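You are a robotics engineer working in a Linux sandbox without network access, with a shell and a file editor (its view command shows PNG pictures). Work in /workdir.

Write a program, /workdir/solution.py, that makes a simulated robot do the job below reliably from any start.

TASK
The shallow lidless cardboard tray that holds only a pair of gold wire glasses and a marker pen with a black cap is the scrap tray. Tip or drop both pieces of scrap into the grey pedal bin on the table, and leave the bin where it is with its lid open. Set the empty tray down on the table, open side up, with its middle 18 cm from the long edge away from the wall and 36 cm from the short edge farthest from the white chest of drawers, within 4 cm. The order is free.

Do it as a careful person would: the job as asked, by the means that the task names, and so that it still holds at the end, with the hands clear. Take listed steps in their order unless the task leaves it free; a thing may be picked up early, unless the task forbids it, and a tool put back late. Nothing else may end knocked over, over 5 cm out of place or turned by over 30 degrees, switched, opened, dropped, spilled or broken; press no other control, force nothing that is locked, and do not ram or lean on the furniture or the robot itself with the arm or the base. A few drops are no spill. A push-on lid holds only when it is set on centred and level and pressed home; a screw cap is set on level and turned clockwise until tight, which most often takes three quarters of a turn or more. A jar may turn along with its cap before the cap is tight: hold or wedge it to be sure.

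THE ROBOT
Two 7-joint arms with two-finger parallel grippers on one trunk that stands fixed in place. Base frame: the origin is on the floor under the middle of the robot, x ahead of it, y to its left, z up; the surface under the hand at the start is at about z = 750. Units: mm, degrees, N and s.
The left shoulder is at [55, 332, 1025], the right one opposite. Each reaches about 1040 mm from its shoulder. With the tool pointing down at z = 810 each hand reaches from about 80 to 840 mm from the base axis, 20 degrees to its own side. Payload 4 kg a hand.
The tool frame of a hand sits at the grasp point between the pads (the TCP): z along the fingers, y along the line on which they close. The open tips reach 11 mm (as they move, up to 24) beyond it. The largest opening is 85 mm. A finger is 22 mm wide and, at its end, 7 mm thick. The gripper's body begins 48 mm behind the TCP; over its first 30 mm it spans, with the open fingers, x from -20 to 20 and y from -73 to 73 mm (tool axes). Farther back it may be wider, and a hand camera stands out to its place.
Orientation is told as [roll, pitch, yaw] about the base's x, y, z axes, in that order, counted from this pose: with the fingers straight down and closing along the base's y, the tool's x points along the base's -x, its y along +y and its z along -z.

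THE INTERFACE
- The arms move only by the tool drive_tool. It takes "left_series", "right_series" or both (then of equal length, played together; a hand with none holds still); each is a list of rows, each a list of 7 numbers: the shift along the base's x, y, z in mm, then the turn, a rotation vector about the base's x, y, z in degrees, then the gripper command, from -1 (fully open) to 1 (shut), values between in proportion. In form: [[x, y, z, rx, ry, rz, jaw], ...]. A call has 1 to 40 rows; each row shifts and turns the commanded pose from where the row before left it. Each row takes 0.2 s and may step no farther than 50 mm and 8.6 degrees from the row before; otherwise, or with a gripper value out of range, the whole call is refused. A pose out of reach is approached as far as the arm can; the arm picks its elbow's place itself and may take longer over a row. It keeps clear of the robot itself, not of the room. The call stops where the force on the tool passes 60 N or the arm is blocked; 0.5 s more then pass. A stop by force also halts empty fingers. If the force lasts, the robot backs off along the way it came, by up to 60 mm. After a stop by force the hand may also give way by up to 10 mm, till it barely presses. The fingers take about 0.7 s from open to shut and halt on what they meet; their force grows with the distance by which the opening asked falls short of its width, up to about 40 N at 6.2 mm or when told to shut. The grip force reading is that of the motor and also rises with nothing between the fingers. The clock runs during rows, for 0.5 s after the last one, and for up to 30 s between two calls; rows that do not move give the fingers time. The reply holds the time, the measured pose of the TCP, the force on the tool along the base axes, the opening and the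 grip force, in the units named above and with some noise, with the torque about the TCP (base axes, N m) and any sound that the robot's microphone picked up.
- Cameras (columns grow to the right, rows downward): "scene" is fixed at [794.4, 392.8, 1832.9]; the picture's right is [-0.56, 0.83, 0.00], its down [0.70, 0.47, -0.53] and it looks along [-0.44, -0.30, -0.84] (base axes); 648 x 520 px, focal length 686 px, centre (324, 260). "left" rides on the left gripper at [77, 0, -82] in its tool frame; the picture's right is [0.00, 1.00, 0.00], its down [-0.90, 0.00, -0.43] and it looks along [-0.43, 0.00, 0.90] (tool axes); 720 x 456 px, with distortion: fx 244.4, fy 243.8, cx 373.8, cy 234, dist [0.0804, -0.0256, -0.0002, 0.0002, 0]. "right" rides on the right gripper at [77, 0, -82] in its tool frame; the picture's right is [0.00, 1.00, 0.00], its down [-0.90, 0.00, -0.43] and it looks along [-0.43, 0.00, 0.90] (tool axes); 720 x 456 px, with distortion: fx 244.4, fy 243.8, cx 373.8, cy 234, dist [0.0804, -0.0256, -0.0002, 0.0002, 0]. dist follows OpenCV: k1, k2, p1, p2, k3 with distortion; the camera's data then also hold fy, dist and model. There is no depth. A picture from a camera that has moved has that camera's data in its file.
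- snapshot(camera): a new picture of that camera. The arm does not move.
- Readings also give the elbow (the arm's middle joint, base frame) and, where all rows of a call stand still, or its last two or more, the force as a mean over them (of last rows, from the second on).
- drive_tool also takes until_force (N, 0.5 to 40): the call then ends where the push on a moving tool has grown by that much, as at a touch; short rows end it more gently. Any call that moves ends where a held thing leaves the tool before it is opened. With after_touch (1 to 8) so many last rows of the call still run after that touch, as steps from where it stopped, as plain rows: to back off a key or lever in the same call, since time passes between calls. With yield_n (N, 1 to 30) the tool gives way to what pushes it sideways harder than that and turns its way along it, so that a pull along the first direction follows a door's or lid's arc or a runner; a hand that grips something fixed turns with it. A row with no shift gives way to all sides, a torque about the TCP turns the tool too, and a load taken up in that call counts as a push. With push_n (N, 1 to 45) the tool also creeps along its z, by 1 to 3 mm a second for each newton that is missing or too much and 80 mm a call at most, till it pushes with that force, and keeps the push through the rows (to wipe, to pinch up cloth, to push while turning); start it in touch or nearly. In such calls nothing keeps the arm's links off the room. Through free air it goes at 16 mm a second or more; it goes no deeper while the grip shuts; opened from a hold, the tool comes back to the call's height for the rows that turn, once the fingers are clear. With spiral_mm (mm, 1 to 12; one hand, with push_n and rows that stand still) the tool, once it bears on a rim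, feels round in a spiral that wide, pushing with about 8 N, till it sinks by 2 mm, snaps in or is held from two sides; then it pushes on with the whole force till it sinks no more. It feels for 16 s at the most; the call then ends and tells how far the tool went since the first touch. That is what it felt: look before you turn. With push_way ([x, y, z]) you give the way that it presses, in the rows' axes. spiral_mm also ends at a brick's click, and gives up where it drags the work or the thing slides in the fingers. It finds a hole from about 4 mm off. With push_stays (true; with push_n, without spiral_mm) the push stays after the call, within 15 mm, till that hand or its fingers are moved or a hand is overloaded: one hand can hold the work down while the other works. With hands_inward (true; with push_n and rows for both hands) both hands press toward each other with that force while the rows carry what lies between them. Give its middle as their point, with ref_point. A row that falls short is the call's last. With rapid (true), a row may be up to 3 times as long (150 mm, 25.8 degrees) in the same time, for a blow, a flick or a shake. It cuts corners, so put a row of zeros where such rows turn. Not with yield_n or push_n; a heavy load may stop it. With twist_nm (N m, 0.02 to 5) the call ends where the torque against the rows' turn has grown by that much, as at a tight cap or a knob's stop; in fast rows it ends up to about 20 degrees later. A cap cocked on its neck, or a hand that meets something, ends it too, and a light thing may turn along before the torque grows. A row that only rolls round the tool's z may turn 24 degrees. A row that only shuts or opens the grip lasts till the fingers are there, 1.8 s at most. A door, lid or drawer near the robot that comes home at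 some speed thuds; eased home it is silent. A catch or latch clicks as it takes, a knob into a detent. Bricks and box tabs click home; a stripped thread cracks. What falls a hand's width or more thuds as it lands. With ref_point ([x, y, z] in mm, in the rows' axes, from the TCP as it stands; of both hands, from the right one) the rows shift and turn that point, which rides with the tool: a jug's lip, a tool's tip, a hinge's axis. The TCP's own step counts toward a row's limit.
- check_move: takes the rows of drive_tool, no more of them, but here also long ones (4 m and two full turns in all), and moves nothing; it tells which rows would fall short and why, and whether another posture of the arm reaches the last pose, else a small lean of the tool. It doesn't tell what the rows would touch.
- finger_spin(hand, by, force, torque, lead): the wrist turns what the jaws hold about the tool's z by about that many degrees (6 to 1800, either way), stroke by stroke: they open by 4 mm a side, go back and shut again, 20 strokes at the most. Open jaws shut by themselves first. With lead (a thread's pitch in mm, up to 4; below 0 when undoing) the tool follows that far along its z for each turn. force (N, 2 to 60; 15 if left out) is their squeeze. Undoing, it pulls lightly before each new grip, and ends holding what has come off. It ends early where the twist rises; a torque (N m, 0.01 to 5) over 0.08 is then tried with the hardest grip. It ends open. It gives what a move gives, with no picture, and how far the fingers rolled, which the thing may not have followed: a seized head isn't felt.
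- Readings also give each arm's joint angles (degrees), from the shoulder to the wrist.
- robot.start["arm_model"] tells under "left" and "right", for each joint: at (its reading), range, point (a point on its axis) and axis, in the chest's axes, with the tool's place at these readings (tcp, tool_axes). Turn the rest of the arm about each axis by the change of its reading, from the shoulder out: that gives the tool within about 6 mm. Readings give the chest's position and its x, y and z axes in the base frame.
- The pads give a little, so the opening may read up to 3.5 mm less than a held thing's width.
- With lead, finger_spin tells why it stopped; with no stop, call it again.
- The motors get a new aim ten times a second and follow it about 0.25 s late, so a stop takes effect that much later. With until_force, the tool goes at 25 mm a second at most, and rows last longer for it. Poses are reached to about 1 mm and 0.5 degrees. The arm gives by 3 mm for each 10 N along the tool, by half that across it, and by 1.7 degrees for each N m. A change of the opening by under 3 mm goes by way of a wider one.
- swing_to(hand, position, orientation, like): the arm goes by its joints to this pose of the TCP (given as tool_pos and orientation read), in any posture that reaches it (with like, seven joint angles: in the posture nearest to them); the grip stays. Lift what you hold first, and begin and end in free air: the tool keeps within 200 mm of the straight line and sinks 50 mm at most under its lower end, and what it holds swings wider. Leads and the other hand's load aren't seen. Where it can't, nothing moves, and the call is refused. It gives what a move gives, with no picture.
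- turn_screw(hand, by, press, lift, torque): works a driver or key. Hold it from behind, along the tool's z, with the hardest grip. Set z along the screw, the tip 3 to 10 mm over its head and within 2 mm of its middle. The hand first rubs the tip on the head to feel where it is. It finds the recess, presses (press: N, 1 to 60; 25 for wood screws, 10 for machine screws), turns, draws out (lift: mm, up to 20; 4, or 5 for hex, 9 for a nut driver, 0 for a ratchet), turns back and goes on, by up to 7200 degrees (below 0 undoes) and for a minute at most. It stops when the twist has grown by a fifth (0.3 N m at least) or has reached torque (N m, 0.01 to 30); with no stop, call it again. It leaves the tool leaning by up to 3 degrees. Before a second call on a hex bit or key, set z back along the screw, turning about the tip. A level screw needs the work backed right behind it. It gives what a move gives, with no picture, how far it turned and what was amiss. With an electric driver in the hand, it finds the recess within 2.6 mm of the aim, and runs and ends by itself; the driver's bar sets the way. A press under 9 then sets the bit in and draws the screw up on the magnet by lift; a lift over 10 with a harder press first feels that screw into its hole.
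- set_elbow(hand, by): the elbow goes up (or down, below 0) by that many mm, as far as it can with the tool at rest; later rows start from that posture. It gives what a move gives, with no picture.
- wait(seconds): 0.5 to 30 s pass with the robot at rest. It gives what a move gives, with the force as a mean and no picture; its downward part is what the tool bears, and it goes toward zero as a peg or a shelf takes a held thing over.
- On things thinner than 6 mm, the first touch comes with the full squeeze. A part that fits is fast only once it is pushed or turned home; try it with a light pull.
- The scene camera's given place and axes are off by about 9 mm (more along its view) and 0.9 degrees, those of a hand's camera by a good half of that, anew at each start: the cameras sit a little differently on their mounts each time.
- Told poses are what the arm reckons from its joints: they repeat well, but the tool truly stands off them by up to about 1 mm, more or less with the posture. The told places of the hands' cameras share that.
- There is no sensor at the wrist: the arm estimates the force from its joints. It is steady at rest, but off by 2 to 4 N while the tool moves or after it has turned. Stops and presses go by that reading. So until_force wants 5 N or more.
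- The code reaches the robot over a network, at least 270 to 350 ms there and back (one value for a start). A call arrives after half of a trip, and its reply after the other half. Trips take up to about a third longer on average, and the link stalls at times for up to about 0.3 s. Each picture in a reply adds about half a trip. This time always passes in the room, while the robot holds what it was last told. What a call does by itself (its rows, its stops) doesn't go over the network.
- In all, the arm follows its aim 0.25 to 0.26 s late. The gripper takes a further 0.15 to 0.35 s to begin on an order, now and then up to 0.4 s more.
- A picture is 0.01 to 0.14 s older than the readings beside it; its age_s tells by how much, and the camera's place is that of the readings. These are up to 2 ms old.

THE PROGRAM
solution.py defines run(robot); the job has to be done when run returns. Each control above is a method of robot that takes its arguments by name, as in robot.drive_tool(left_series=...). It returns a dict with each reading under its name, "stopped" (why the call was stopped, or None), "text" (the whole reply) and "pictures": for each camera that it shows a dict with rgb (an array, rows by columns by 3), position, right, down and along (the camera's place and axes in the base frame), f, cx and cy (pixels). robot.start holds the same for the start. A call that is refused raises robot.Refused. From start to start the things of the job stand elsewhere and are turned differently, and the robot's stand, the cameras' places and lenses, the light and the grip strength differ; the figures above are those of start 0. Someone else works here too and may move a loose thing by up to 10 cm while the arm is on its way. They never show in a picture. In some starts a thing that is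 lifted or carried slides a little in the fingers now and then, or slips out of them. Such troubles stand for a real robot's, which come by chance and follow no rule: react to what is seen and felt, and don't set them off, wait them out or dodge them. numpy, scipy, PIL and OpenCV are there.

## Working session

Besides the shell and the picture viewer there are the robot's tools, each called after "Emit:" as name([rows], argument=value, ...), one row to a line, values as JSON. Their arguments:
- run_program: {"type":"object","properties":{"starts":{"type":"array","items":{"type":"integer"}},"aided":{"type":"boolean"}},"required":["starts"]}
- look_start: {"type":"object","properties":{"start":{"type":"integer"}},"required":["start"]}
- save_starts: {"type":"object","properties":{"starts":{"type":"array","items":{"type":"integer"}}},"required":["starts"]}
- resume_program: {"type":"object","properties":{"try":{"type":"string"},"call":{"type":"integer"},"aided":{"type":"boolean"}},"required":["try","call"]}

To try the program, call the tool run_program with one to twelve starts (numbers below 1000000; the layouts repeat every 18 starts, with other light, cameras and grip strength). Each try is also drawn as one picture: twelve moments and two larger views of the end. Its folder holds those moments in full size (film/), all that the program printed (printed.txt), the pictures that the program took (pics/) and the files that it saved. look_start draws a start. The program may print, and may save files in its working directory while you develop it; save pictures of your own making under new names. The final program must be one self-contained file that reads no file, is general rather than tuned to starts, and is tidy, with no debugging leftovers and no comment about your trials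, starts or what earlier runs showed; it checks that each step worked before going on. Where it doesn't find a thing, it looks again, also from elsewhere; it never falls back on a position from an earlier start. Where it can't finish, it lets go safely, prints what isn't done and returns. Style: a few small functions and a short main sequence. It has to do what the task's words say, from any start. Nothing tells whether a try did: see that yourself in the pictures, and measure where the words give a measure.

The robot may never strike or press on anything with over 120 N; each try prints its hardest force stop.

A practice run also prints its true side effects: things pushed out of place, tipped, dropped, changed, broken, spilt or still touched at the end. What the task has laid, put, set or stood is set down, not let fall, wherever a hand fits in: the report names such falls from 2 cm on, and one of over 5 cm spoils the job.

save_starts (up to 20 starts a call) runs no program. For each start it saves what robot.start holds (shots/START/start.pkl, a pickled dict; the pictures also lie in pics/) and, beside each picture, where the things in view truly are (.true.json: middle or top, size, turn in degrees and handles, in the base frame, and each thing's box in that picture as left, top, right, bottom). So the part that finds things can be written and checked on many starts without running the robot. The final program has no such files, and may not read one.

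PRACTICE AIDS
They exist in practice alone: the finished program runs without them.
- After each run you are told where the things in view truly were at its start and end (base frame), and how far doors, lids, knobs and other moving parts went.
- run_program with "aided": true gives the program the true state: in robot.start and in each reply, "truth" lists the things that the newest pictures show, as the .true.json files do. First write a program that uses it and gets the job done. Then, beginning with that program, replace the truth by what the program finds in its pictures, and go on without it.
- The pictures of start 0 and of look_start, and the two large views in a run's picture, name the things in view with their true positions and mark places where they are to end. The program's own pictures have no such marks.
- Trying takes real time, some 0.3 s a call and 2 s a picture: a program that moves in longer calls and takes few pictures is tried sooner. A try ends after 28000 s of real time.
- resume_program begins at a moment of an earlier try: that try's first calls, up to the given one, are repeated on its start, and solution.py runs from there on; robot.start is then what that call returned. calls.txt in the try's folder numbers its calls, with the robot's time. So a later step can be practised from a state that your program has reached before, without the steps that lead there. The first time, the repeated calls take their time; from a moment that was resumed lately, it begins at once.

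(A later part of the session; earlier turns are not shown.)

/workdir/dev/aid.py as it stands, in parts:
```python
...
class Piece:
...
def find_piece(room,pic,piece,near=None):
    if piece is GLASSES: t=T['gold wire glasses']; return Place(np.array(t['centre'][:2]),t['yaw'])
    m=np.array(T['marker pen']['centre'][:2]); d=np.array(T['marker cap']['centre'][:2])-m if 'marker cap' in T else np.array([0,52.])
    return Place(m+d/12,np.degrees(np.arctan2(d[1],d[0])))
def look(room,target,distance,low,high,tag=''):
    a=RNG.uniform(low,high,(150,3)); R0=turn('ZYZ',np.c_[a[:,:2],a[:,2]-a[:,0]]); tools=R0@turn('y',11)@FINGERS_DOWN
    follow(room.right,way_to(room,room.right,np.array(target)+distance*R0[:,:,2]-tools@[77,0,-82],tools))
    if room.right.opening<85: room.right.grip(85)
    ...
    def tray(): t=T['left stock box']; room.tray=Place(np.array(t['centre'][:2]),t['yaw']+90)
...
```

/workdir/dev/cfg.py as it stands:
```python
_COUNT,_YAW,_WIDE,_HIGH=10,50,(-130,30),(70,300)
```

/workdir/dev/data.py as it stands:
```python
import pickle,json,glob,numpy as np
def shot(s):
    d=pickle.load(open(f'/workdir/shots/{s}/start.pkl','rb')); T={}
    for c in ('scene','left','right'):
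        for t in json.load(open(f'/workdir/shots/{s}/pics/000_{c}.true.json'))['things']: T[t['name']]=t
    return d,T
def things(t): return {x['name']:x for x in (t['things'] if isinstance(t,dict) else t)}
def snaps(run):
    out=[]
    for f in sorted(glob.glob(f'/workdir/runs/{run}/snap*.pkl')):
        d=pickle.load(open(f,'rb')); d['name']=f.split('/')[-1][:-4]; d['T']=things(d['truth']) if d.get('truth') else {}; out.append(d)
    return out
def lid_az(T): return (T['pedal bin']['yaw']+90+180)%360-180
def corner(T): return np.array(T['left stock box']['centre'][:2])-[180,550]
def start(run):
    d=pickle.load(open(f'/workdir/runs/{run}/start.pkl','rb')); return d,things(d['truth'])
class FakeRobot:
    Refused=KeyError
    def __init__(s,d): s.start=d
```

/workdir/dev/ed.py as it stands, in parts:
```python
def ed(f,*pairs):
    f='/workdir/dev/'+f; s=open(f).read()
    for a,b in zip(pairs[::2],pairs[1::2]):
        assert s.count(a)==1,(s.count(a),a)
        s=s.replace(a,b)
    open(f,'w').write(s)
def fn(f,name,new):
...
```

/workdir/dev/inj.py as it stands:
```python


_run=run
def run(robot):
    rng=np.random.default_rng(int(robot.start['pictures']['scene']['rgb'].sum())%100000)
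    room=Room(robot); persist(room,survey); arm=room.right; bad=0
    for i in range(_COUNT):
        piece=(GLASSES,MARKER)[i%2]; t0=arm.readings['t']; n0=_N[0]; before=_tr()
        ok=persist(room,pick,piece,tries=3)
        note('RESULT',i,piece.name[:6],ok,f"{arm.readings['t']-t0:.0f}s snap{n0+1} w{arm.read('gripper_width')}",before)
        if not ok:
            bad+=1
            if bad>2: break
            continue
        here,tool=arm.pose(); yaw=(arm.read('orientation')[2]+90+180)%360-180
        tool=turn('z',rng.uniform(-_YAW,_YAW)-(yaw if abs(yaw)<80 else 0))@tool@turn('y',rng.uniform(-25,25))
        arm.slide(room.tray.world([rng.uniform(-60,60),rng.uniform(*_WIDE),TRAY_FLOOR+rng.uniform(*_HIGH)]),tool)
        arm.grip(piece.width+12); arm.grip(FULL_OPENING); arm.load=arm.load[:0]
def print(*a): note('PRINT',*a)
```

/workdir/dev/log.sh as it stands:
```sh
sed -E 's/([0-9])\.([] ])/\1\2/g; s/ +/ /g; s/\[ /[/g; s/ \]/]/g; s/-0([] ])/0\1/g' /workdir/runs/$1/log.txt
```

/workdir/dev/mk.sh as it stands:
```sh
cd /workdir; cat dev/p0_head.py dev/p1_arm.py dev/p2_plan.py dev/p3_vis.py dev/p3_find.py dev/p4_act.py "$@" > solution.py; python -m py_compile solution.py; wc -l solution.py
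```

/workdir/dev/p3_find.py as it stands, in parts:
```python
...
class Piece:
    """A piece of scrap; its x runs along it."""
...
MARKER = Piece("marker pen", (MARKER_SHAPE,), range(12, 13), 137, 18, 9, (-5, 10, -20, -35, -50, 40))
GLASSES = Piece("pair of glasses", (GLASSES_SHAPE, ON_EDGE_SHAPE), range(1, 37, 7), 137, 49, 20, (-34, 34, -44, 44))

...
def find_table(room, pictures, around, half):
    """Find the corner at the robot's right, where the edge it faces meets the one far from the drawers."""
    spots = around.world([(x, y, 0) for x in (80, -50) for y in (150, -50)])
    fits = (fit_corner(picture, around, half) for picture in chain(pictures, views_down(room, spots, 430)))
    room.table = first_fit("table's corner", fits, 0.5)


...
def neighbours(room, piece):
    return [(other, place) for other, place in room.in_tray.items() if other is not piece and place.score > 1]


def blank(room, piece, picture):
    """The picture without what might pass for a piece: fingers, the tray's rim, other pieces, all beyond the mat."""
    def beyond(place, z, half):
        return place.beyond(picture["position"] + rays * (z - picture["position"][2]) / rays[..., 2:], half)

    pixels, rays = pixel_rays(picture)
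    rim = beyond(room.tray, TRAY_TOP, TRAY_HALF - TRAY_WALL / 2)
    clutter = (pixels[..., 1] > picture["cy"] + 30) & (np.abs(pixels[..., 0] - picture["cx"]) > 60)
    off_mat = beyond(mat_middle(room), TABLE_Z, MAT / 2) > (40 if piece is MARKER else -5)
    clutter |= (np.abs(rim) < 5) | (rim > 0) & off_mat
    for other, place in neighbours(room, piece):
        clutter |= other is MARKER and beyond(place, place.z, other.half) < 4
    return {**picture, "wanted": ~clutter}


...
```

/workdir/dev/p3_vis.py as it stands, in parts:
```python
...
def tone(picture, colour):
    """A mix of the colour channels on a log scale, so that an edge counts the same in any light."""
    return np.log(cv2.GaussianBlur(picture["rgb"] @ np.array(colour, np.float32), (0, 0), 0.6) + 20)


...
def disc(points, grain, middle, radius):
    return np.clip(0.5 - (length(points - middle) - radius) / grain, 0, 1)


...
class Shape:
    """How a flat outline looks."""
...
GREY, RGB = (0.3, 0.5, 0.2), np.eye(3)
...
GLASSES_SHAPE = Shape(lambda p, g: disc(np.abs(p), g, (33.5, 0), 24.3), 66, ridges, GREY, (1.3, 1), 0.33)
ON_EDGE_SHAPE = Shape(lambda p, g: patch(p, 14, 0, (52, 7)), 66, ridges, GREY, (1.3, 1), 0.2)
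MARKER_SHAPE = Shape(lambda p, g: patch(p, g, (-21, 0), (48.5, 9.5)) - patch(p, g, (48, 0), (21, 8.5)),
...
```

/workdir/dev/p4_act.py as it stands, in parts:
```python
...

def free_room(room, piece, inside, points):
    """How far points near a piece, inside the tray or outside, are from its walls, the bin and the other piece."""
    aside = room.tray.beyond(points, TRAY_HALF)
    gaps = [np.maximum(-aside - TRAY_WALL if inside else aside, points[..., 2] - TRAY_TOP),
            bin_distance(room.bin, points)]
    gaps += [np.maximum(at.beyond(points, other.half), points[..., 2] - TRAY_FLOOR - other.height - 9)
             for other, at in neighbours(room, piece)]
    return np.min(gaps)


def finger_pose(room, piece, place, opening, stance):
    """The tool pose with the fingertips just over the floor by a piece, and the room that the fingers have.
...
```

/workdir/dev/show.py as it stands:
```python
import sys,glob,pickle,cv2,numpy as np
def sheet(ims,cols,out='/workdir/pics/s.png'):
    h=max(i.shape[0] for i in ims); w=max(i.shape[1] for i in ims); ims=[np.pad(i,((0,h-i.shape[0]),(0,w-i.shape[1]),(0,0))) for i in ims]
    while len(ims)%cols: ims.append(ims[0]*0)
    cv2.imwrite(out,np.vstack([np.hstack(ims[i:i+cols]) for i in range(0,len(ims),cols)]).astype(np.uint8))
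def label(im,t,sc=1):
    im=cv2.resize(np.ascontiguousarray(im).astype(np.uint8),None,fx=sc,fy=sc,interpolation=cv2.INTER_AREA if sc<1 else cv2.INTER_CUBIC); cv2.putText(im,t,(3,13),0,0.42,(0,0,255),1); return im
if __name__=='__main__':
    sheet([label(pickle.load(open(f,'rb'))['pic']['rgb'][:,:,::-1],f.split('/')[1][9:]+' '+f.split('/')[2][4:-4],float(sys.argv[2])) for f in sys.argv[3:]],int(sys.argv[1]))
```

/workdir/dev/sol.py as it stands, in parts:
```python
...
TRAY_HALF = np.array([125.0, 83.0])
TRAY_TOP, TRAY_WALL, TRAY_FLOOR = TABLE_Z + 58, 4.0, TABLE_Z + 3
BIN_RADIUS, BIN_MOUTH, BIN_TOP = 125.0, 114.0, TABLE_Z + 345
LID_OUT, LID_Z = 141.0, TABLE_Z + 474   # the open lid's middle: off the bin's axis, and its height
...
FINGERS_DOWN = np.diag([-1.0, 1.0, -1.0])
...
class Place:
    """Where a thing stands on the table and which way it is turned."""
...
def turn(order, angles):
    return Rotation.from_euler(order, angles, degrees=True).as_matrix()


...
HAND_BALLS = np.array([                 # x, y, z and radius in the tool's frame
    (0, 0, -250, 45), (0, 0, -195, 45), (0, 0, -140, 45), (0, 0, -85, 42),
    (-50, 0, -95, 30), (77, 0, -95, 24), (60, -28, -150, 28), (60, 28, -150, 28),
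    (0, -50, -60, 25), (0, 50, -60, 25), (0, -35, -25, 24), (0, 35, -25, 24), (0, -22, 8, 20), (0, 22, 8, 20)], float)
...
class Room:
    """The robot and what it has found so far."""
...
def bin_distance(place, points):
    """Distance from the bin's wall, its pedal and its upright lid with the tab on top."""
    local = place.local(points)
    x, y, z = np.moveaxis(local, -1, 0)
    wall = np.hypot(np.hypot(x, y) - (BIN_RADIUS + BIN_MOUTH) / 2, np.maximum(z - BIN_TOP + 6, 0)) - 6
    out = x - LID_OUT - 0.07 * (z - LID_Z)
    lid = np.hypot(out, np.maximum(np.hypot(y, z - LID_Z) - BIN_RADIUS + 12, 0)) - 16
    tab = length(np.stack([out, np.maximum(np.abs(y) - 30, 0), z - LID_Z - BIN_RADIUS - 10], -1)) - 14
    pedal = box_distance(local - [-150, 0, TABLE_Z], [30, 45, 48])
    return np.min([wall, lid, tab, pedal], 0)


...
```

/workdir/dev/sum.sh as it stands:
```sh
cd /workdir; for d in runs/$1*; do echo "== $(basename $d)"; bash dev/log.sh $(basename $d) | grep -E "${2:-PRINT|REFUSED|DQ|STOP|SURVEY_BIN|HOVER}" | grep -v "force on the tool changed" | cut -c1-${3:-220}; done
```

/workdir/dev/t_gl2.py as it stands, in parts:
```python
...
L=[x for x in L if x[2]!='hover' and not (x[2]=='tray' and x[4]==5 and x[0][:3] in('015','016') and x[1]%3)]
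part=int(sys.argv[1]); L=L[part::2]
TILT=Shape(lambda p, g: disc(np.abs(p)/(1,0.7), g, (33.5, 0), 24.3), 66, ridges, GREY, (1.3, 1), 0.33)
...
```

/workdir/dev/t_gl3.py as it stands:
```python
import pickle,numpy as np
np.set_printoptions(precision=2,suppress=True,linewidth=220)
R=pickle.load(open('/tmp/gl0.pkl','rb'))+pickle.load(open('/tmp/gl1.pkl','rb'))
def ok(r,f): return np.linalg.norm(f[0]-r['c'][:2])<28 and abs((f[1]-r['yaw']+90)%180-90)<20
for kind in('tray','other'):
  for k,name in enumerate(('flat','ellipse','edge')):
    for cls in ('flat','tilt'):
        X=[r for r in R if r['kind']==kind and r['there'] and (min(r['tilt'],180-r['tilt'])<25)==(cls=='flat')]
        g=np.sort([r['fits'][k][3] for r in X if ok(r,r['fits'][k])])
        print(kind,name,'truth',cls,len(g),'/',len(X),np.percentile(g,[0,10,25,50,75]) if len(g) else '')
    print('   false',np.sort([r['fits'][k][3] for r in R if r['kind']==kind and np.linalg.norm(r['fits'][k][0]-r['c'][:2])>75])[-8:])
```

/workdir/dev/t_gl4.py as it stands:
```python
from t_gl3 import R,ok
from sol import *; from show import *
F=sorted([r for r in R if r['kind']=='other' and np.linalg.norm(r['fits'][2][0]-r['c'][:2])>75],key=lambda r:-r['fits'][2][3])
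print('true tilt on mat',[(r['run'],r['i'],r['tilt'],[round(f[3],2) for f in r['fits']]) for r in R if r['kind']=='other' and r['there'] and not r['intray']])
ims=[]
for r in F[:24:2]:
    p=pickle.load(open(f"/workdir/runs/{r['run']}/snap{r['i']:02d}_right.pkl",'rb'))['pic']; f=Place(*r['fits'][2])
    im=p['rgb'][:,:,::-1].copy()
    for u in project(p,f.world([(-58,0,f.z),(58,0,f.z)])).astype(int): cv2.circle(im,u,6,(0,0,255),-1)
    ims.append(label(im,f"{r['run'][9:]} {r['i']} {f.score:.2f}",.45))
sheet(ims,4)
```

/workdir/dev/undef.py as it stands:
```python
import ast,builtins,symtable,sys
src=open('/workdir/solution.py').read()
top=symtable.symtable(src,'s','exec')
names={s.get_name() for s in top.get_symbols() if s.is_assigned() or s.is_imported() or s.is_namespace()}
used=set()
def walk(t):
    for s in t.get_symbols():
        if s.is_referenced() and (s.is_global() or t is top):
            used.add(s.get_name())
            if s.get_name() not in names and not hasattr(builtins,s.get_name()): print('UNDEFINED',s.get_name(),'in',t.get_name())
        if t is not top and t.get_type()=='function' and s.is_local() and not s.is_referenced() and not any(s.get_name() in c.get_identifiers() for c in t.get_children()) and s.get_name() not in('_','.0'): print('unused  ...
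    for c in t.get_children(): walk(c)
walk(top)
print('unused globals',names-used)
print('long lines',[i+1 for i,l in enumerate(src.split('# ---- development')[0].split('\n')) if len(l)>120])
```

View /workdir/pics/s.png

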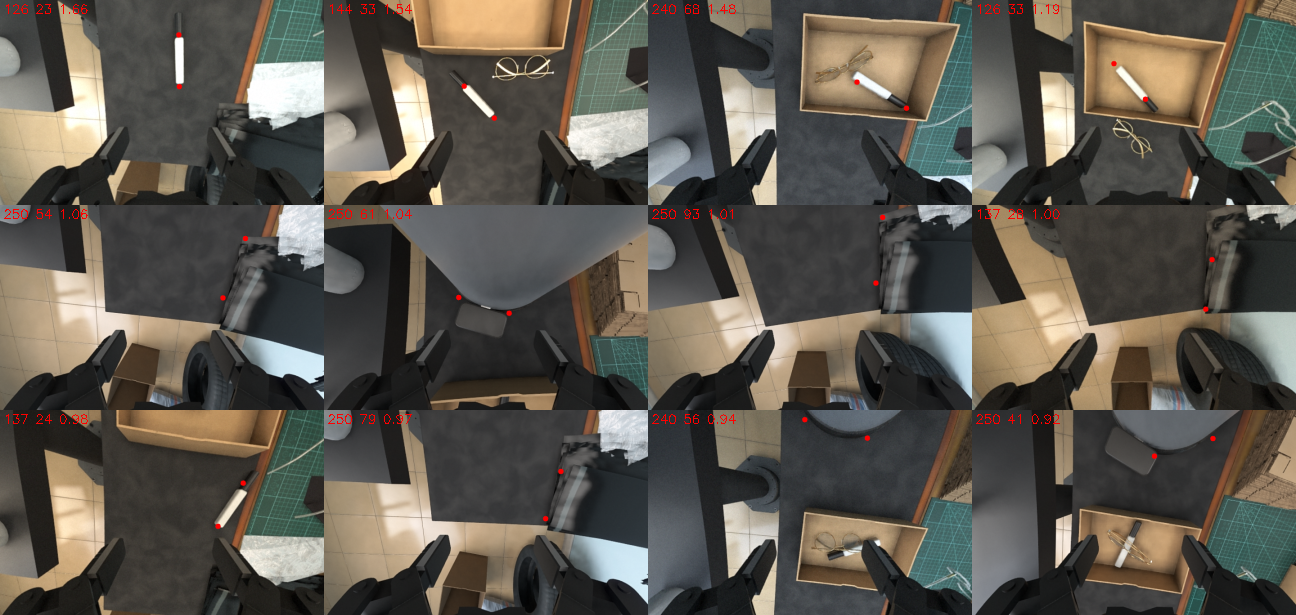

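```bash
cd /workdir/dev && python - <<'E'
from ed import *
ed('p3_vis.py',"ON_EDGE_SHAPE =","TILTED_SHAPE = Shape(lambda p, g: disc(np.abs(p) / (1, 0.7), g, (33.5, 0), 24.3), 66, ridges, GREY, (1.3, 1), 0.26)\nON_EDGE_SHAPE =")
ed('p3_find.py','''GLASSES = Piece("pair of glasses", (GLASSES_SHAPE, ON_EDGE_SHAPE), range(1, 37, 7), 137, 49, 20, (-34, 34, -44, 44))''',
'''GLASSES = Piece("pair of glasses", (GLASSES_SHAPE, TILTED_SHAPE, ON_EDGE_SHAPE), range(1, 37, 7),
                137, 49, 20, (-34, 34, -44, 44))''',
'''    for other, place in neighbours(room, piece):
        clutter |= other is MARKER and beyond(place, place.z, other.half) < 4
''','''    if piece is GLASSES:
        red, _, blue = cv2.split(tone(picture, RGB))
        clutter |= cv2.dilate(red - blue, np.ones((3, 3))) < 0.25       # nothing there is gold
        for other, place in neighbours(room, piece):
            clutter |= beyond(place, place.z, other.half) < 4
''','''fits, 0.5)''','''fits, 0.6)''')
E
cat p0_head.py p1_arm.py p2_plan.py p3_vis.py p3_find.py p4_act.py > sol.py; sed -i 's/^TILT=.*/TILT=TILTED_SHAPE/' t_gl2.py; (python t_gl2.py 0 & python t_gl2.py 1; wait) 2>&1 | tail -5; python t_gl4.py
```

```text
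tray flat truth flat 66 / 66 [1.01 1.15 1.31 1.49 1.58]
tray flat truth tilt 33 / 55 [0.38 0.45 0.48 0.58 0.68]
   false [0.36 0.37 0.39 0.39 0.4  0.41 0.45 0.45]
tray ellipse truth flat 66 / 66 [0.92 1.09 1.18 1.3  1.4 ]
tray ellipse truth tilt 45 / 55 [0.51 0.6  0.84 1.05 1.25]
   false [0.59 0.59 0.63 0.63 0.64 0.72 0.73 0.74]
tray edge truth flat 59 / 66 [0.37 0.53 0.59 0.7  0.79]
tray edge truth tilt 45 / 55 [0.7  0.81 0.89 0.98 1.19]
   false [0.67 0.67 0.68 0.7  0.71 0.73 0.74 0.76]
other flat truth flat 6 / 6 [1.05 1.06 1.08 1.32 1.68]
other flat truth tilt 6 / 13 [0.41 0.43 0.47 0.61 0.69]
   false [0.14 0.28 0.37 0.42 0.43 0.44 0.46 0.49]
other ellipse truth flat 6 / 6 [1.09 1.11 1.16 1.3  1.36]
other ellipse truth tilt 12 / 13 [0.66 0.77 0.82 1.04 1.12]
   false [0.67 0.68 0.69 0.71 0.72 0.73 0.73 0.74]
other edge truth flat 5 / 6 [0.5  0.57 0.67 0.69 0.74]
other edge truth tilt 13 / 13 [0.67 0.82 0.88 0.98 1.04]
   false [0.42 0.56 0.61 0.63 0.64 0.65 0.65 0.69]
true tilt on mat [('014_start126', 34, 180, [1.05, 1.13, 0.56]), ('014_start144', 33, 180, [1.74, 1.37, 0.69]), ('014_start144', 36, 180, [1.51, 1.37, 0.77]), ('017_start245', 25, 5, [1.07, 1.27, 0.74]), ('014_start144', 42, 5, [1.12, 1.09, 0.5]), ('017_start236', 38, 5, [1.83, 1.33, 0.67])]
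```

View /workdir/pics/s.png

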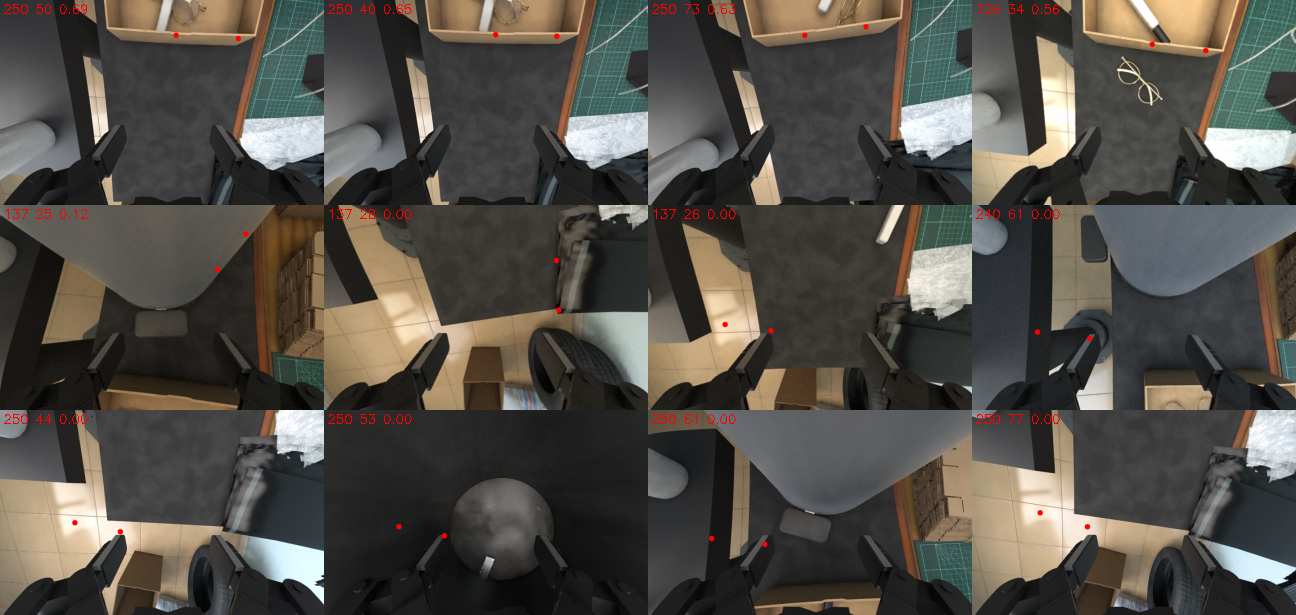

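```bash
cd /workdir/dev && python - <<'E'
from ed import *
ed('p3_find.py','''        red, _, blue = cv2.split(tone(picture, RGB))
        clutter |= cv2.dilate(red - blue, np.ones((3, 3))) < 0.25       # nothing there is gold
''','''        warmth = tone(picture, RGB) @ [1, 0, -1]    # gold is warmer than the grey mat
        clutter |= cv2.dilate(warmth, np.ones((3, 3))) < np.median(warmth[(rim > 0) & ~off_mat]) + 0.17
''')
ed('p2_plan.py','''    """Distance from the bin's wall, its pedal and its upright lid with the tab on top."""''','''    """Distance from the bin's wall, its depths, its pedal and its upright lid with the tab on top."""''',
'''    out = x - LID_OUT''','''    depths = np.maximum(np.hypot(x, y) - BIN_RADIUS, z - BIN_TOP + 120)
    out = x - LID_OUT''','[wall, lid, tab, pedal]','[wall, depths, lid, tab, pedal]')
fn('p4_act.py','free_room','''def free_room(room, piece, inside, points):
    """How far points near a piece, inside the tray or outside, are from its walls and the other piece.
    These give way at a touch; by the bin and its pedal there is no room at all."""
    if bin_distance(room.bin, points).min() < 10:
        return -np.inf
    aside = room.tray.beyond(points, TRAY_HALF)
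    gaps = [np.maximum(-aside - TRAY_WALL if inside else aside, points[..., 2] - TRAY_TOP)]
    gaps += [np.maximum(at.beyond(points, other.half), points[..., 2] - TRAY_FLOOR - other.height - 9)
             for other, at in neighbours(room, piece)]
    return np.min(gaps)
''')
E
cat p0_head.py p1_arm.py p2_plan.py p3_vis.py p3_find.py p4_act.py > sol.py; (python t_gl2.py 0 & python t_gl2.py 1; wait) 2>&1 | tail -5; python t_gl4.py
cat >> t_gl3.py <<'E'
if __name__=='__main__':
    X=[r for r in R if r['kind']=='tray' and r['there']]
    for r in X:
        fs=[]
        for f in r['fits']:
            fs.append(f)
            if f[3]>1: break
        b=max(fs,key=lambda f:f[3])
        if b[3]<0.8 or not ok(r,b): print(r['run'],r['i'],r['tilt'],r['c'][2],round(b[3],2),round(np.linalg.norm(b[0]-r['c'][:2])),round((b[1]-r['yaw']+90)%180-90))
E
python t_gl3.py | tail -n +19
```

```text
Still running in the background as job /tmp/bash_jobs.1000/22228eb42014 (pid 5851).
```

```bash
cat /tmp/bash_jobs.1000/22228eb42014/stdout /tmp/bash_jobs.1000/22228eb42014/stderr
```

```text
tray flat truth flat 66 / 66 [1.02 1.24 1.35 1.49 1.59]
tray flat truth tilt 34 / 55 [0.38 0.46 0.48 0.57 0.7 ]
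   false [0.37 0.37 0.38 0.39 0.4  0.41 0.45 0.45]
tray ellipse truth flat 66 / 66 [1.   1.13 1.22 1.34 1.39]
tray ellipse truth tilt 47 / 55 [0.51 0.64 0.84 1.06 1.23]
   false [0.57 0.57 0.59 0.63 0.63 0.64 0.72 0.73]
tray edge truth flat 57 / 66 [0.53 0.58 0.65 0.73 0.84]
tray edge truth tilt 46 / 55 [0.62 0.81 0.89 0.97 1.18]
   false [0.67 0.67 0.68 0.7  0.71 0.73 0.74 0.76]
other flat truth flat 6 / 6 [0.7  0.82 1.01 1.36 1.47]
other flat truth tilt 6 / 13 [0.42 0.43 0.46 0.6  0.69]
   false [0.   0.28 0.38 0.43 0.44 0.44 0.46 0.48]
other ellipse truth flat 5 / 6 [1.1  1.14 1.2  1.29 1.34]
other ellipse truth tilt 12 / 13 [0.66 0.78 0.81 1.04 1.14]
   false [0.67 0.68 0.69 0.72 0.73 0.74 0.74 0.75]
other edge truth flat 4 / 6 [0.66 0.67 0.69 0.73 0.76]
other edge truth tilt 12 / 13 [0.67 0.81 0.88 0.96 1.04]
   false [0.   0.44 0.61 0.63 0.64 0.66 0.68 0.69]
true tilt on mat [('014_start126', 34, 180, [1.47, 1.49, 0.77]), ('014_start144', 33, 180, [1.46, 1.2, 0.7]), ('014_start144', 36, 180, [0.93, 1.1, 0.66]), ('017_start245', 25, 5, [1.25, 1.34, 0.76]), ('014_start144', 42, 5, [0.7, 0.63, 0.52]), ('017_start236', 38, 5, [1.8, 1.29, 0.67])]
017_start250 86 59 773.0 0.9 29 0
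```

```bash
cd /workdir/dev && sed -i 's/~off_mat\]) + 0.17/~off_mat]) + 0.09/' p3_find.py && cat p0_head.py p1_arm.py p2_plan.py p3_vis.py p3_find.py p4_act.py > sol.py && sed -i "s/^part=int/L=[x for x in L if x[2]=='other']\npart=int/" t_gl2.py && (python t_gl2.py 0 & python t_gl2.py 1; wait) 2>&1 | tail -5; python t_gl4.py | tail -10
```

```text
other flat truth flat 6 / 6 [1.46 1.51 1.63 1.86 1.91]
other flat truth tilt 6 / 13 [0.42 0.43 0.48 0.62 0.69]
   false [0.17 0.19 0.38 0.43 0.44 0.44 0.46 0.47]
other ellipse truth flat 6 / 6 [1.24 1.31 1.4  1.52 1.55]
other ellipse truth tilt 11 / 13 [0.66 0.81 0.84 1.06 1.15]
   false [0.68 0.69 0.72 0.73 0.74 0.74 0.75 0.79]
other edge truth flat 6 / 6 [0.62 0.65 0.71 0.78 0.86]
other edge truth tilt 11 / 13 [0.76 0.82 0.93 0.98 1.05]
   false [0.36 0.53 0.61 0.63 0.63 0.66 0.68 0.69]
true tilt on mat [('014_start126', 34, 180, [1.93, 1.69, 0.98]), ('014_start144', 36, 180, [1.88, 1.5, 0.88]), ('017_start236', 38, 5, [1.85, 1.37, 0.69]), ('014_start144', 33, 180, [1.91, 1.53, 0.79]), ('014_start144', 42, 5, [1.55, 1.24, 0.62]), ('017_start245', 25, 5, [1.46, 1.55, 0.78])]
```

```bash
cd /workdir && sed -i 's/piece=(GLASSES,MARKER)\[i%2\]/piece=(GLASSES,GLASSES,MARKER)[i%3]/' dev/inj.py && bash dev/mk.sh dev/dbg.py dev/inj.py dev/cfg.py && python dev/undef.py | grep -v "unused local"
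```

```text
1030 solution.py
unused globals {'_run', '_tm', '_ROOM'}
long lines []
```

Emit:
run_program(starts=[240,250,261], aided=true)

```text
start 240: the program ran to its end; ended at 583 s after 203 calls; force stops 0; side effects: none; picture: runs/018_start240/film.png
truly, at the start (base frame, mm): gold wire glasses middle [467.0, -102.0, 766.0], turned -90.0 degrees; marker pen middle [625.0, -114.0, 762.0], turned -93.0 degrees; left stock box middle [530.0, -100.0, 779.0], turned -90.0 degrees; packing table top [795.0, 0.0, 750.0], turned -90.0 degrees; pedal bin lid middle [628.0, 284.0, 1224.0], turned to 94.0 degrees (shut 0.0, open 94.0); pedal bin middle [480.0, 282.0, 922.0], turned -89.0 degrees; pedal middle [330.0, 280.0, 789.0], turned to -0.0 degrees (shut 0.0, open 6.0)
truly, at the end (base frame, mm): gold wire glasses middle [551.0, -63.0, 806.0], turned -121.0 degrees; marker pen middle [593.0, -124.0, 762.0], turned -15.0 degrees; left stock box middle [540.0, -124.0, 779.0], turned -93.0 degrees; packing table top [795.0, 0.0, 750.0], turned -90.0 degrees; right temple arm middle [553.0, -69.0, 816.0], turned to 87.7 degrees (shut 88.0, open 0.0); left temple arm middle [557.0, -80.0, 808.0], turned to 81.5 degrees (shut 85.0, open 0.0); marker cap middle [607.0, -73.0, 762.0], turned -15.0 degrees; left temple arm middle [750.0, -159.0, 779.0], turned to -0.0 degrees (shut 85.0, open 0.0); corner tab middle [741.0, 119.0, 807.0], turned to 5.0 degrees (shut 0.0, open 90.0); corner tab middle [741.0, 117.0, 804.0], turned to 0.0 degrees (shut 0.0, open 90.0); clear glasses middle [846.0, -154.0, 775.0], turned 136.0 degrees; box near end wall middle [745.0, 164.0, 803.0], turned to 0.0 degrees (shut 0.0, open 90.0); box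 near end wall middle [746.0, 166.0, 806.0], turned to 3.0 degrees (shut 0.0, open 90.0); right temple arm middle [848.0, -248.0, 780.0], turned to 0.0 degrees (shut 88.0, open 0.0); cutting mat middle [859.0, -165.0, 751.0], turned -90.0 degrees; box front wall middle [838.0, 106.0, 806.0], turned to -0.0 degrees (shut 0.0, open 90.0)
truly, parts that move: pedal bin lid turns from 0 (shut) to 94 (open) degrees: 94 at the start, 94 to 94 on the way, 94 at the end; pedal turns from 0 (shut) to 6 (open) degrees: -0 at the start, -0 to -0 on the way, -0 at the end; right temple arm turns from 88 (shut) to 0 (open) degrees: 87.6 at the start, 87.6 to 87.6 on the way, 87.6 at the end; left temple arm turns from 85 (shut) to 0 (open) degrees: 85 at the start, 85 to 85 on the way, 85 at the end; left temple arm turns from 85 (shut) to 0 (open) degrees: -0 at the start, -0 to -0 on the way, -0 at the end; right temple arm turns from 88 (shut) to 0 (open) degrees: 0 at the start, 0 to 0 on the way, 0 at the end; corner tab turns from 0 (shut) to 90 (open) degrees: 5 at the start, 5 to 5 on the way, 5 at the end; box near end wall turns from 0 (shut) to 90 (open) degrees: 3 at the start, 0 to 3 on the way, 3 at the end

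start 250: the program ran to its end; ended at 682 s after 230 calls; force stops 0; side effects: none; picture: runs/018_start250/film.png
truly, at the start (base frame, mm): gold wire glasses middle [367.0, -2.0, 766.0], turned -90.0 degrees; bin top [431.0, 344.0, 774.0], turned -20.0 degrees; marker pen middle [525.0, -14.0, 762.0], turned -93.0 degrees; left stock box middle [430.0, 0.0, 779.0], turned -90.0 degrees; packing table top [695.0, 100.0, 750.0], turned -90.0 degrees; pedal bin lid middle [480.0, 483.0, 1224.0], turned to 94.0 degrees (shut 0.0, open 94.0); pedal bin middle [431.0, 344.0, 922.0], turned -20.0 degrees; pedal middle [381.0, 203.0, 789.0], turned to -0.0 degrees (shut 0.0, open 6.0); box near end wall middle [646.0, 266.0, 806.0], turned to 3.0 degrees (shut 0.0, open 90.0); corner tab middle [654.0, 312.0, 805.0], turned to 0.0 degrees (shut 0.0, open 90.0); box near end wall middle [645.0, 264.0, 803.0], turned to 0.0 degrees (shut 0.0, open 90.0); corner tab middle [641.0, 219.0, 807.0], turned to 5.0 degrees (shut 0.0, open 90.0); lid ear middle [662.0, 357.0, 804.0], turned to 0.0 degrees (shut 0.0, open 90.0); corner tab middle [641.0, 217.0, 804.0], turned to 0.0 degrees (shut 0.0, open 90.0)
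truly, at the end (base frame, mm): gold wire glasses middle [357.0, 30.0, 766.0], turned -13.0 degrees; marker pen middle [330.0, -138.0, 759.0], turned -163.0 degrees; left stock box middle [392.0, 63.0, 779.0], turned -100.0 degrees; packing table top [695.0, 100.0, 750.0], turned -90.0 degrees; right temple arm middle [354.0, 41.0, 761.0], turned to 87.6 degrees (shut 88.0, open 0.0); left temple arm middle [364.0, 39.0, 755.0], turned to 85.0 degrees (shut 85.0, open 0.0); pedal bin lid middle [470.0, 515.0, 1224.0], turned to 94.0 degrees (shut 0.0, open 94.0); marker cap middle [346.0, -188.0, 759.0], turned -163.0 degrees; pedal middle [386.0, 230.0, 789.0], turned to -0.0 degrees (shut 0.0, open 6.0); left temple arm middle [650.0, -59.0, 779.0], turned to -0.0 degrees (shut 85.0, open 0.0); corner tab middle [641.0, 217.0, 804.0], turned to 0.0 degrees (shut 0.0, open 90.0); corner tab middle [641.0, 219.0, 807.0], turned to 5.0 degrees (shut 0.0, open 90.0); pedal bin middle [428.0, 374.0, 922.0], turned -17.0 degrees; box near end wall middle [646.0, 266.0, 806.0], turned to 3.0 degrees (shut 0.0, open 90.0)
truly, parts that move: pedal bin lid turns from 0 (shut) to 94 (open) degrees: 94 at the start, 94 to 94 on the way, 94 at the end; pedal turns from 0 (shut) to 6 (open) degrees: -0 at the start, -0 to -0 on the way, -0 at the end; box near end wall turns from 0 (shut) to 90 (open) degrees: 3 at the start, 3 to 3 on the way, 3 at the end; corner tab turns from 0 (shut) to 90 (open) degrees: 0 at the start, 0 to 5 on the way, 5 at the end; box near end wall turns from 0 (shut) to 90 (open) degrees: 0 at the start, 0 to 0 on the way, 0 at the end; lid ear turns from 0 (shut) to 90 (open) degrees: 0 at the start, 0 to 0 on the way, 0 at the end; corner tab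 turns from 0 (shut) to 90 (open) degrees: 0 at the start, 0 to 0 on the way, 0 at the end; right temple arm turns from 88 (shut) to 0 (open) degrees: 87.6 at the start, 87.6 to 87.6 on the way, 87.6 at the end

start 261: the program ran to its end; ended at 770 s after 270 calls; force stops 0; side effects: none; picture: runs/018_start261/film.png
truly, at the start (base frame, mm): gold wire glasses middle [417.0, -102.0, 766.0], turned -90.0 degrees; bin top [436.0, 262.0, 774.0], turned 11.0 degrees; marker pen middle [575.0, -114.0, 762.0], turned -93.0 degrees; left stock box middle [480.0, -100.0, 779.0], turned -90.0 degrees; packing table top [745.0, 0.0, 750.0], turned -90.0 degrees; pedal bin lid middle [408.0, 407.0, 1224.0], turned to 94.0 degrees (shut 0.0, open 94.0); pedal bin middle [436.0, 262.0, 922.0], turned 11.0 degrees; pedal middle [465.0, 115.0, 789.0], turned to -0.0 degrees (shut 0.0, open 6.0); box near end wall middle [696.0, 166.0, 806.0], turned to 3.0 degrees (shut 0.0, open 90.0); corner tab middle [704.0, 212.0, 805.0], turned to 0.0 degrees (shut 0.0, open 90.0); box near end wall middle [695.0, 164.0, 803.0], turned to 0.0 degrees (shut 0.0, open 90.0); lid ear middle [712.0, 257.0, 804.0], turned to 0.0 degrees (shut 0.0, open 90.0); corner tab middle [691.0, 119.0, 807.0], turned to 5.0 degrees (shut 0.0, open 90.0); corner tab middle [691.0, 117.0, 804.0], turned to 0.0 degrees (shut 0.0, open 90.0); lid ear middle [696.0, 416.0, 814.0], turned to 90.0 degrees (shut 0.0, open 90.0); left temple arm middle [427.0, -106.0, 755.0], turned to 85.0 degrees (shut 85.0, open 0.0)
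truly, at the end (base frame, mm): gold wire glasses middle [485.0, -87.0, 761.0], turned -76.0 degrees; marker pen middle [563.0, -71.0, 762.0], turned -143.0 degrees; left stock box middle [507.0, -80.0, 779.0], turned -95.0 degrees; packing table top [745.0, 0.0, 750.0], turned -90.0 degrees; left temple arm middle [477.0, -94.0, 772.0], turned to 85.0 degrees (shut 85.0, open 0.0); marker cap middle [595.0, -112.0, 762.0], turned -143.0 degrees; right temple arm middle [474.0, -84.0, 767.0], turned to 87.7 degrees (shut 88.0, open 0.0); pedal bin lid middle [408.0, 407.0, 1224.0], turned to 94.0 degrees (shut 0.0, open 94.0); left temple arm middle [700.0, -159.0, 779.0], turned to -0.0 degrees (shut 85.0, open 0.0); pedal middle [465.0, 115.0, 789.0], turned to -0.0 degrees (shut 0.0, open 6.0); clear glasses middle [796.0, -154.0, 775.0], turned 136.0 degrees; corner tab middle [691.0, 117.0, 804.0], turned to 0.0 degrees (shut 0.0, open 90.0); corner tab middle [691.0, 119.0, 807.0], turned to 5.0 degrees (shut 0.0, open 90.0); right temple arm middle [798.0, -248.0, 780.0], turned to 0.0 degrees (shut 88.0, open 0.0); cutting mat middle [809.0, -165.0, 751.0], turned -90.0 degrees; box near end wall middle [696.0, 166.0, 806.0], turned to 3.0 degrees (shut 0.0, open 90.0)
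truly, parts that move: pedal bin lid turns from 0 (shut) to 94 (open) degrees: 94 at the start, 94 to 94 on the way, 94 at the end; pedal turns from 0 (shut) to 6 (open) degrees: -0 at the start, -0 to -0 on the way, -0 at the end; box near end wall turns from 0 (shut) to 90 (open) degrees: 3 at the start, 3 to 3 on the way, 3 at the end; corner tab turns from 0 (shut) to 90 (open) degrees: 0 at the start, 0 to 5 on the way, 5 at the end; box near end wall turns from 0 (shut) to 90 (open) degrees: 0 at the start, 0 to 0 on the way, 0 at the end; lid ear turns from 0 (shut) to 90 (open) degrees: 0 at the start, 0 to 0 on the way, 0 at the end; corner tab turns from 0 (shut) to 90 (open) degrees: 0 at the start, 0 to 0 on the way, 0 at the end; lid ear turns from 0 (shut) to 90 (open) degrees: 90 at the start, 90 to 90 on the way, 90 at the end
```

```bash
cd /workdir && bash dev/sum.sh 018 "RESULT|PRINT|FIT table" 92; bash dev/mk.sh
```

```text
== 018_start240
FIT table's corner [352 -658] 6.0 z750 s0.54
FIT table's corner [351 -650] -0.4 z750 s0.84
RESULT 0 pair o True 36s snap13 w48.0 G[467 -102 766 -90 5] M[625 -114 762 -93 90] T[530 -10
PRINT pick: the pair of glasses is not to be seen
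RESULT 1 pair o True 58s snap15 w5.9 G[563 -48 799 -103 44] M[625 -114 762 -102 90] T[530 -1
RESULT 2 marker True 68s snap19 w18.0 G[473 -82 761 -41 180] M[625 -114 762 -93 90] T[530 -1
RESULT 3 pair o True 29s snap23 w47.7 G[472 -81 761 -43 180] M[547 -128 762 -45 90] T[530 -1
RESULT 4 pair o True 31s snap25 w49.3 G[497 -108 769 -40 169] M[547 -128 762 -45 90] T[529 -
RESULT 5 marker True 28s snap27 w18.0 G[445 -93 766 -98 5] M[548 -128 762 -45 90] T[529 -100
RESULT 6 pair o True 66s snap29 w49.3 G[445 -94 766 -98 5] M[598 -85 762 -39 90] T[529 -100 
RESULT 7 pair o True 60s snap33 w21.1 G[573 -200 799 -86 86] M[599 -102 762 -40 90] T[530 -1
RESULT 8 marker True 32s snap37 w18.0 G[514 -252 763 -154 5] M[609 -110 762 -41 90] T[538 -1
RESULT 9 pair o True 52s snap39 w47.7 G[514 -252 763 -154 5] M[593 -124 762 -15 90] T[540 -1
== 018_start250
FIT table's corner [242 -550] -0.4 z750 s0.87
RESULT 0 pair o True 31s snap12 w47.6 G[367 -2 766 -90 5] M[525 -14 762 -93 90] T[430 0 779 
RESULT 1 pair o True 28s snap14 w49.1 G[446 -35 766 -35 5] M[526 -14 762 -105 90] T[430 0 77
RESULT 2 marker True 68s snap16 w18.0 G[371 37 766 -142 5] M[529 -9 762 -93 90] T[433 7 779 
RESULT 3 pair o True 164s snap20 w21.2 G[368 29 773 -137 60] M[467 -14 762 -132 90] T[433 6 
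RESULT 4 pair o True 36s snap28 w18.4 G[359 61 772 -112 50] M[424 30 762 -136 90] T[394 56 7
RESULT 5 marker True 35s snap30 w18.0 G[389 111 761 -12 180] M[421 29 762 -134 90] T[393 57 
RESULT 6 pair o True 75s snap32 w27.5 G[390 112 761 -12 180] M[436 21 762 94 90] T[393 57 77
RESULT 7 pair o True 36s snap36 w18.4 G[402 74 761 18 180] M[436 24 762 95 90] T[392 59 779 
RESULT 8 marker True 36s snap38 w18.0 G[423 -76 763 128 5] M[436 27 762 95 90] T[392 63 779 
RESULT 9 pair o True 39s snap40 w48.8 G[423 -76 763 128 5] M[330 -138 759 -163 90] T[392 63 
== 018_start261
FIT table's corner [303 -646] 1.9 z750 s0.63
RESULT 0 pair o True 33s snap12 w47.6 G[417 -102 766 -90 5] M[575 -114 762 -93 90] T[480 -10
RESULT 1 pair o True 26s snap14 w51.5 G[471 -119 791 -86 28] M[575 -114 762 -101 90] T[480 -
RESULT 2 marker True 71s snap16 w17.9 G[549 -214 758 -7 180] M[575 -115 762 -101 90] T[480 -
RESULT 3 pair o True 97s snap20 w48.4 G[549 -214 758 -7 180] M[460 -181 817 -90 90] T[479 -1
RESULT 4 pair o True 52s snap26 w13.3 G[400 -202 811 -69 86] M[429 -136 794 -90 117] T[479 -
RESULT 5 marker True 31s snap29 w17.6 G[445 -71 799 -57 87] M[425 -131 792 -90 116] T[479 -1
RESULT 6 pair o True 32s snap31 w18.3 G[445 -70 799 -54 80] M[527 -146 762 -12 90] T[479 -10
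RESULT 7 pair o True 84s snap33 w15.2 G[491 -75 773 -39 59] M[535 -142 762 -14 90] T[487 -95
PRINT pick: the fingers met something on the way down
RESULT 8 marker True 199s snap37 w17.9 G[542 -94 766 -7 5] M[545 -142 762 -25 90] T[506 -81 
RESULT 9 pair o True 31s snap49 w47.6 G[550 -70 766 -21 5] M[618 -88 773 -53 99] T[507 -80 7
963 solution.py
```

```bash
cd /workdir/dev && python - <<'E'
import data,numpy as np
last=None
for d in data.snaps('018_start250'):
    T=d['T']; s=str([T[k]['centre'] for k in ('pedal','pedal bin') if k in T])
    if s!=last: print(d['name'],round(d['t']),s[:200],T['left stock box']['centre'])
    last=s
E
bash log.sh 018_start250 | awk '/RESULT 2/,/RESULT 3/' | grep -E "^ dr|HOVER|FIT pair|snap" | sed 's/M\[[^]]*\]//' | cut -c1-130 | head -48
```

```text
snap01_right 0 [[381.0, 203.0, 789.0], [431.0, 344.0, 922.0]] [430.0, 0.0, 779.0]
snap28_right 388 [[386.0, 230.0, 789.0], [428.0, 374.0, 922.0]] [394.0, 56.0, 779.0]
RESULT 2 marker True 68s snap16 w18.0 G[371 37 766 -142 5]  T[433 7 779 -91 0]
 dr r 203 [448 -18 940] [4 0 -56] F [1 0 -1] w 18.0 G[371 36 766 -142 5]  T[433 6 779 -91 0]
 dr r 204 [449 -18 940] [4 0 -56] F [0 0 0] w 29.9 heard: thud G[368 29 773 -137 60]  T[433 6 779 -91 0]
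 dr r 206 [449 -18 940] [4 0 -56] F [0 0 0] w 84.8 
 snap 20 right
FIT pair of glasses [364 28] 42.4 z766 s1.21
 snap 21 right
FIT pair of glasses [367 26] 36.4 z775 s1.09
 dr r 229 [388 1 864] [0 0 -138] F [2 0 -2] w 0.0 
HOVER open 0 [0 -36 180 0 0] gap 20.0
 dr r 231 [388 -2 863] [0 0 -144] F [1 2 -2] w 0.0 
 dr r 234 [388 -2 812] [0 0 -144] F [0 -1 1] w 0.0 
 dr r 238 [388 -2 780] [0 0 -144] F [-1 0 1] w 0.0 
 dr r 241 [368 26 781] [0 0 -144] F [0 -1 -1] w 0.0 G[356 49 773 -145 59]  T[423 17 779 -93 0]
 dr r 244 [368 26 869] [0 0 -144] F [2 -2 -1] w 0.0 
 dr r 253 [424 -53 936] [0 10 -98] F [0 0 -1] w 85.2 
 snap 22 right
FIT pair of glasses [355 46] 34.5 z775 s1.27
 snap 23 right
FIT pair of glasses [358 47] 28.5 z778 s1.14
 dr r 275 [375 17 863] [0 0 -146] F [2 -1 0] w 0.0 
HOVER open 0 [0 -36 180 0 0] gap 18.5
 dr r 276 [375 15 863] [0 0 -151] F [1 0 0] w 0.0 
 dr r 279 [374 16 813] [0 0 -152] F [1 0 1] w 0.0 
 dr r 283 [375 14 780] [0 0 -152] F [0 0 -2] w 0.0 
 dr r 286 [358 46 781] [0 0 -152] F [-1 -3 1] w 0.0 G[347 69 773 -149 59]  T[412 33 779 -96 0]
 dr r 289 [358 46 869] [0 0 -152] F [0 -2 0] w 0.0 
 dr r 299 [412 -44 935] [0 11 -99] F [-1 -1 0] w 84.8 
 snap 24 right
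FIT pair of glasses [345 67] 31.1 z772 s1.27
 snap 25 right
FIT pair of glasses [350 66] 25.1 z779 s1.16
 dr r 320 [363 36 863] [0 0 -149] F [-1 1 0] w 0.0 
HOVER open 0 [0 -36 180 0 0] gap 16.7
 dr r 322 [365 35 863] [0 0 -155] F [0 -1 0] w 0.0 
 dr r 325 [365 35 813] [0 0 -155] F [0 0 1] w 0.0 
 dr r 329 [364 34 781] [0 0 -155] F [-1 -2 -2] w 0.0 
 dr r 332 [350 66 781] [0 0 -155] F [1 1 1] w 0.0 G[339 88 773 -152 59]  T[401 49 779 -99 0]
 dr r 335 [350 65 869] [0 0 -155] F [0 0 -1] w 0.0 
 dr r 343 [396 -20 936] [0 9 -105] F [1 1 1] w 85.2 
 snap 26 right
FIT pair of glasses [341 83] 23.2 z775 s1.12
 snap 27 right
FIT pair of glasses [341 88] 18.0 z780 s1.09
 dr r 360 [337 68 863] [-8 -15 -155] F [1 2 1] w 65.3 
HOVER open 65.0 [-34 0 180 15 8] gap -4.8
 dr r 361 [336 73 864] [-8 -15 -160] F [2 1 0] w 65.3 
 dr r 366 [310 76 780] [-8 -15 -160] F [-2 1 1] w 65.3 G[335 89 773 -152 59]  T[398 50 779 -99 0]
```

```bash
cd /workdir/dev && bash log.sh 018_start250 | awk '/snap 27/,/snap 28/' | sed 's/G\[.*//' | cut -c1-110; python - <<'E'
import data,numpy as np
from sol import *
d,T=data.start('018_start250'); room=Room(data.FakeRobot(d)); b=Place(np.array([431.,344]),70)
for p,o in (([310,76,780],[-8,-15,-160]),([310,76,880],[-8,-15,-160])):
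    tool=turn('xyz',o)@FINGERS_DOWN; print((bin_distance(b,p+HAND_BALLS[:,:3]@tool.T)-HAND_BALLS[:,3]).min())
E
python show.py 2 0.8 ../runs/018_start250/snap20_right.pkl ../runs/018_start250/snap26_right.pkl
```

```text
 snap 27 right
FIT_PIECE pair o [341 88] 18.0 z780 s1.09
FIT pair of glasses [341 88] 18.0 z780 s1.09
 dr r 360 [337 68 863] [-8 -15 -155] F [1 2 1] w 65.3 
HOVER open 65.0 [-34 0 180 15 8] gap -4.8
 dr r 361 [336 73 864] [-8 -15 -160] F [2 1 0] w 65.3 
 dr r 366 [310 76 780] [-8 -15 -160] F [-2 1 1] w 65.3 
 dr r 368 [311 76 782] [-8 -15 -160] F [-2 1 3] w 21.9 
 dr r 370 [310 76 881] [-8 -15 -160] F [-1 1 0] w 21.2 
RESULT 3 pair o True 164s snap20 w21.2 
 dr r 375 [414 72 870] [-8 -32 -101] F [-1 0 2] w 21.2 STOP stopped in row 18 (right hand): the arm was blocke
 dr r 377 [414 72 869] [-8 -32 -101] F [-1 1 2] w 61.2 
 dr r 378 [414 72 869] [-8 -32 -101] F [-1 0 2] w 85.2 
 sw r 383 [445 -340 1059] [-5 -31 -124] F [-1 2 0] w 85.2 
 sw r 386 [477 -142 1003] [8 -9 -120] F [-2 1 0] w 85.2 
 sw r 388 [382 -10 935] [0 11 -107] F [-1 -1 0] w 85.2 
 snap 28 right
57.7409195209534
76.95155828511056
```

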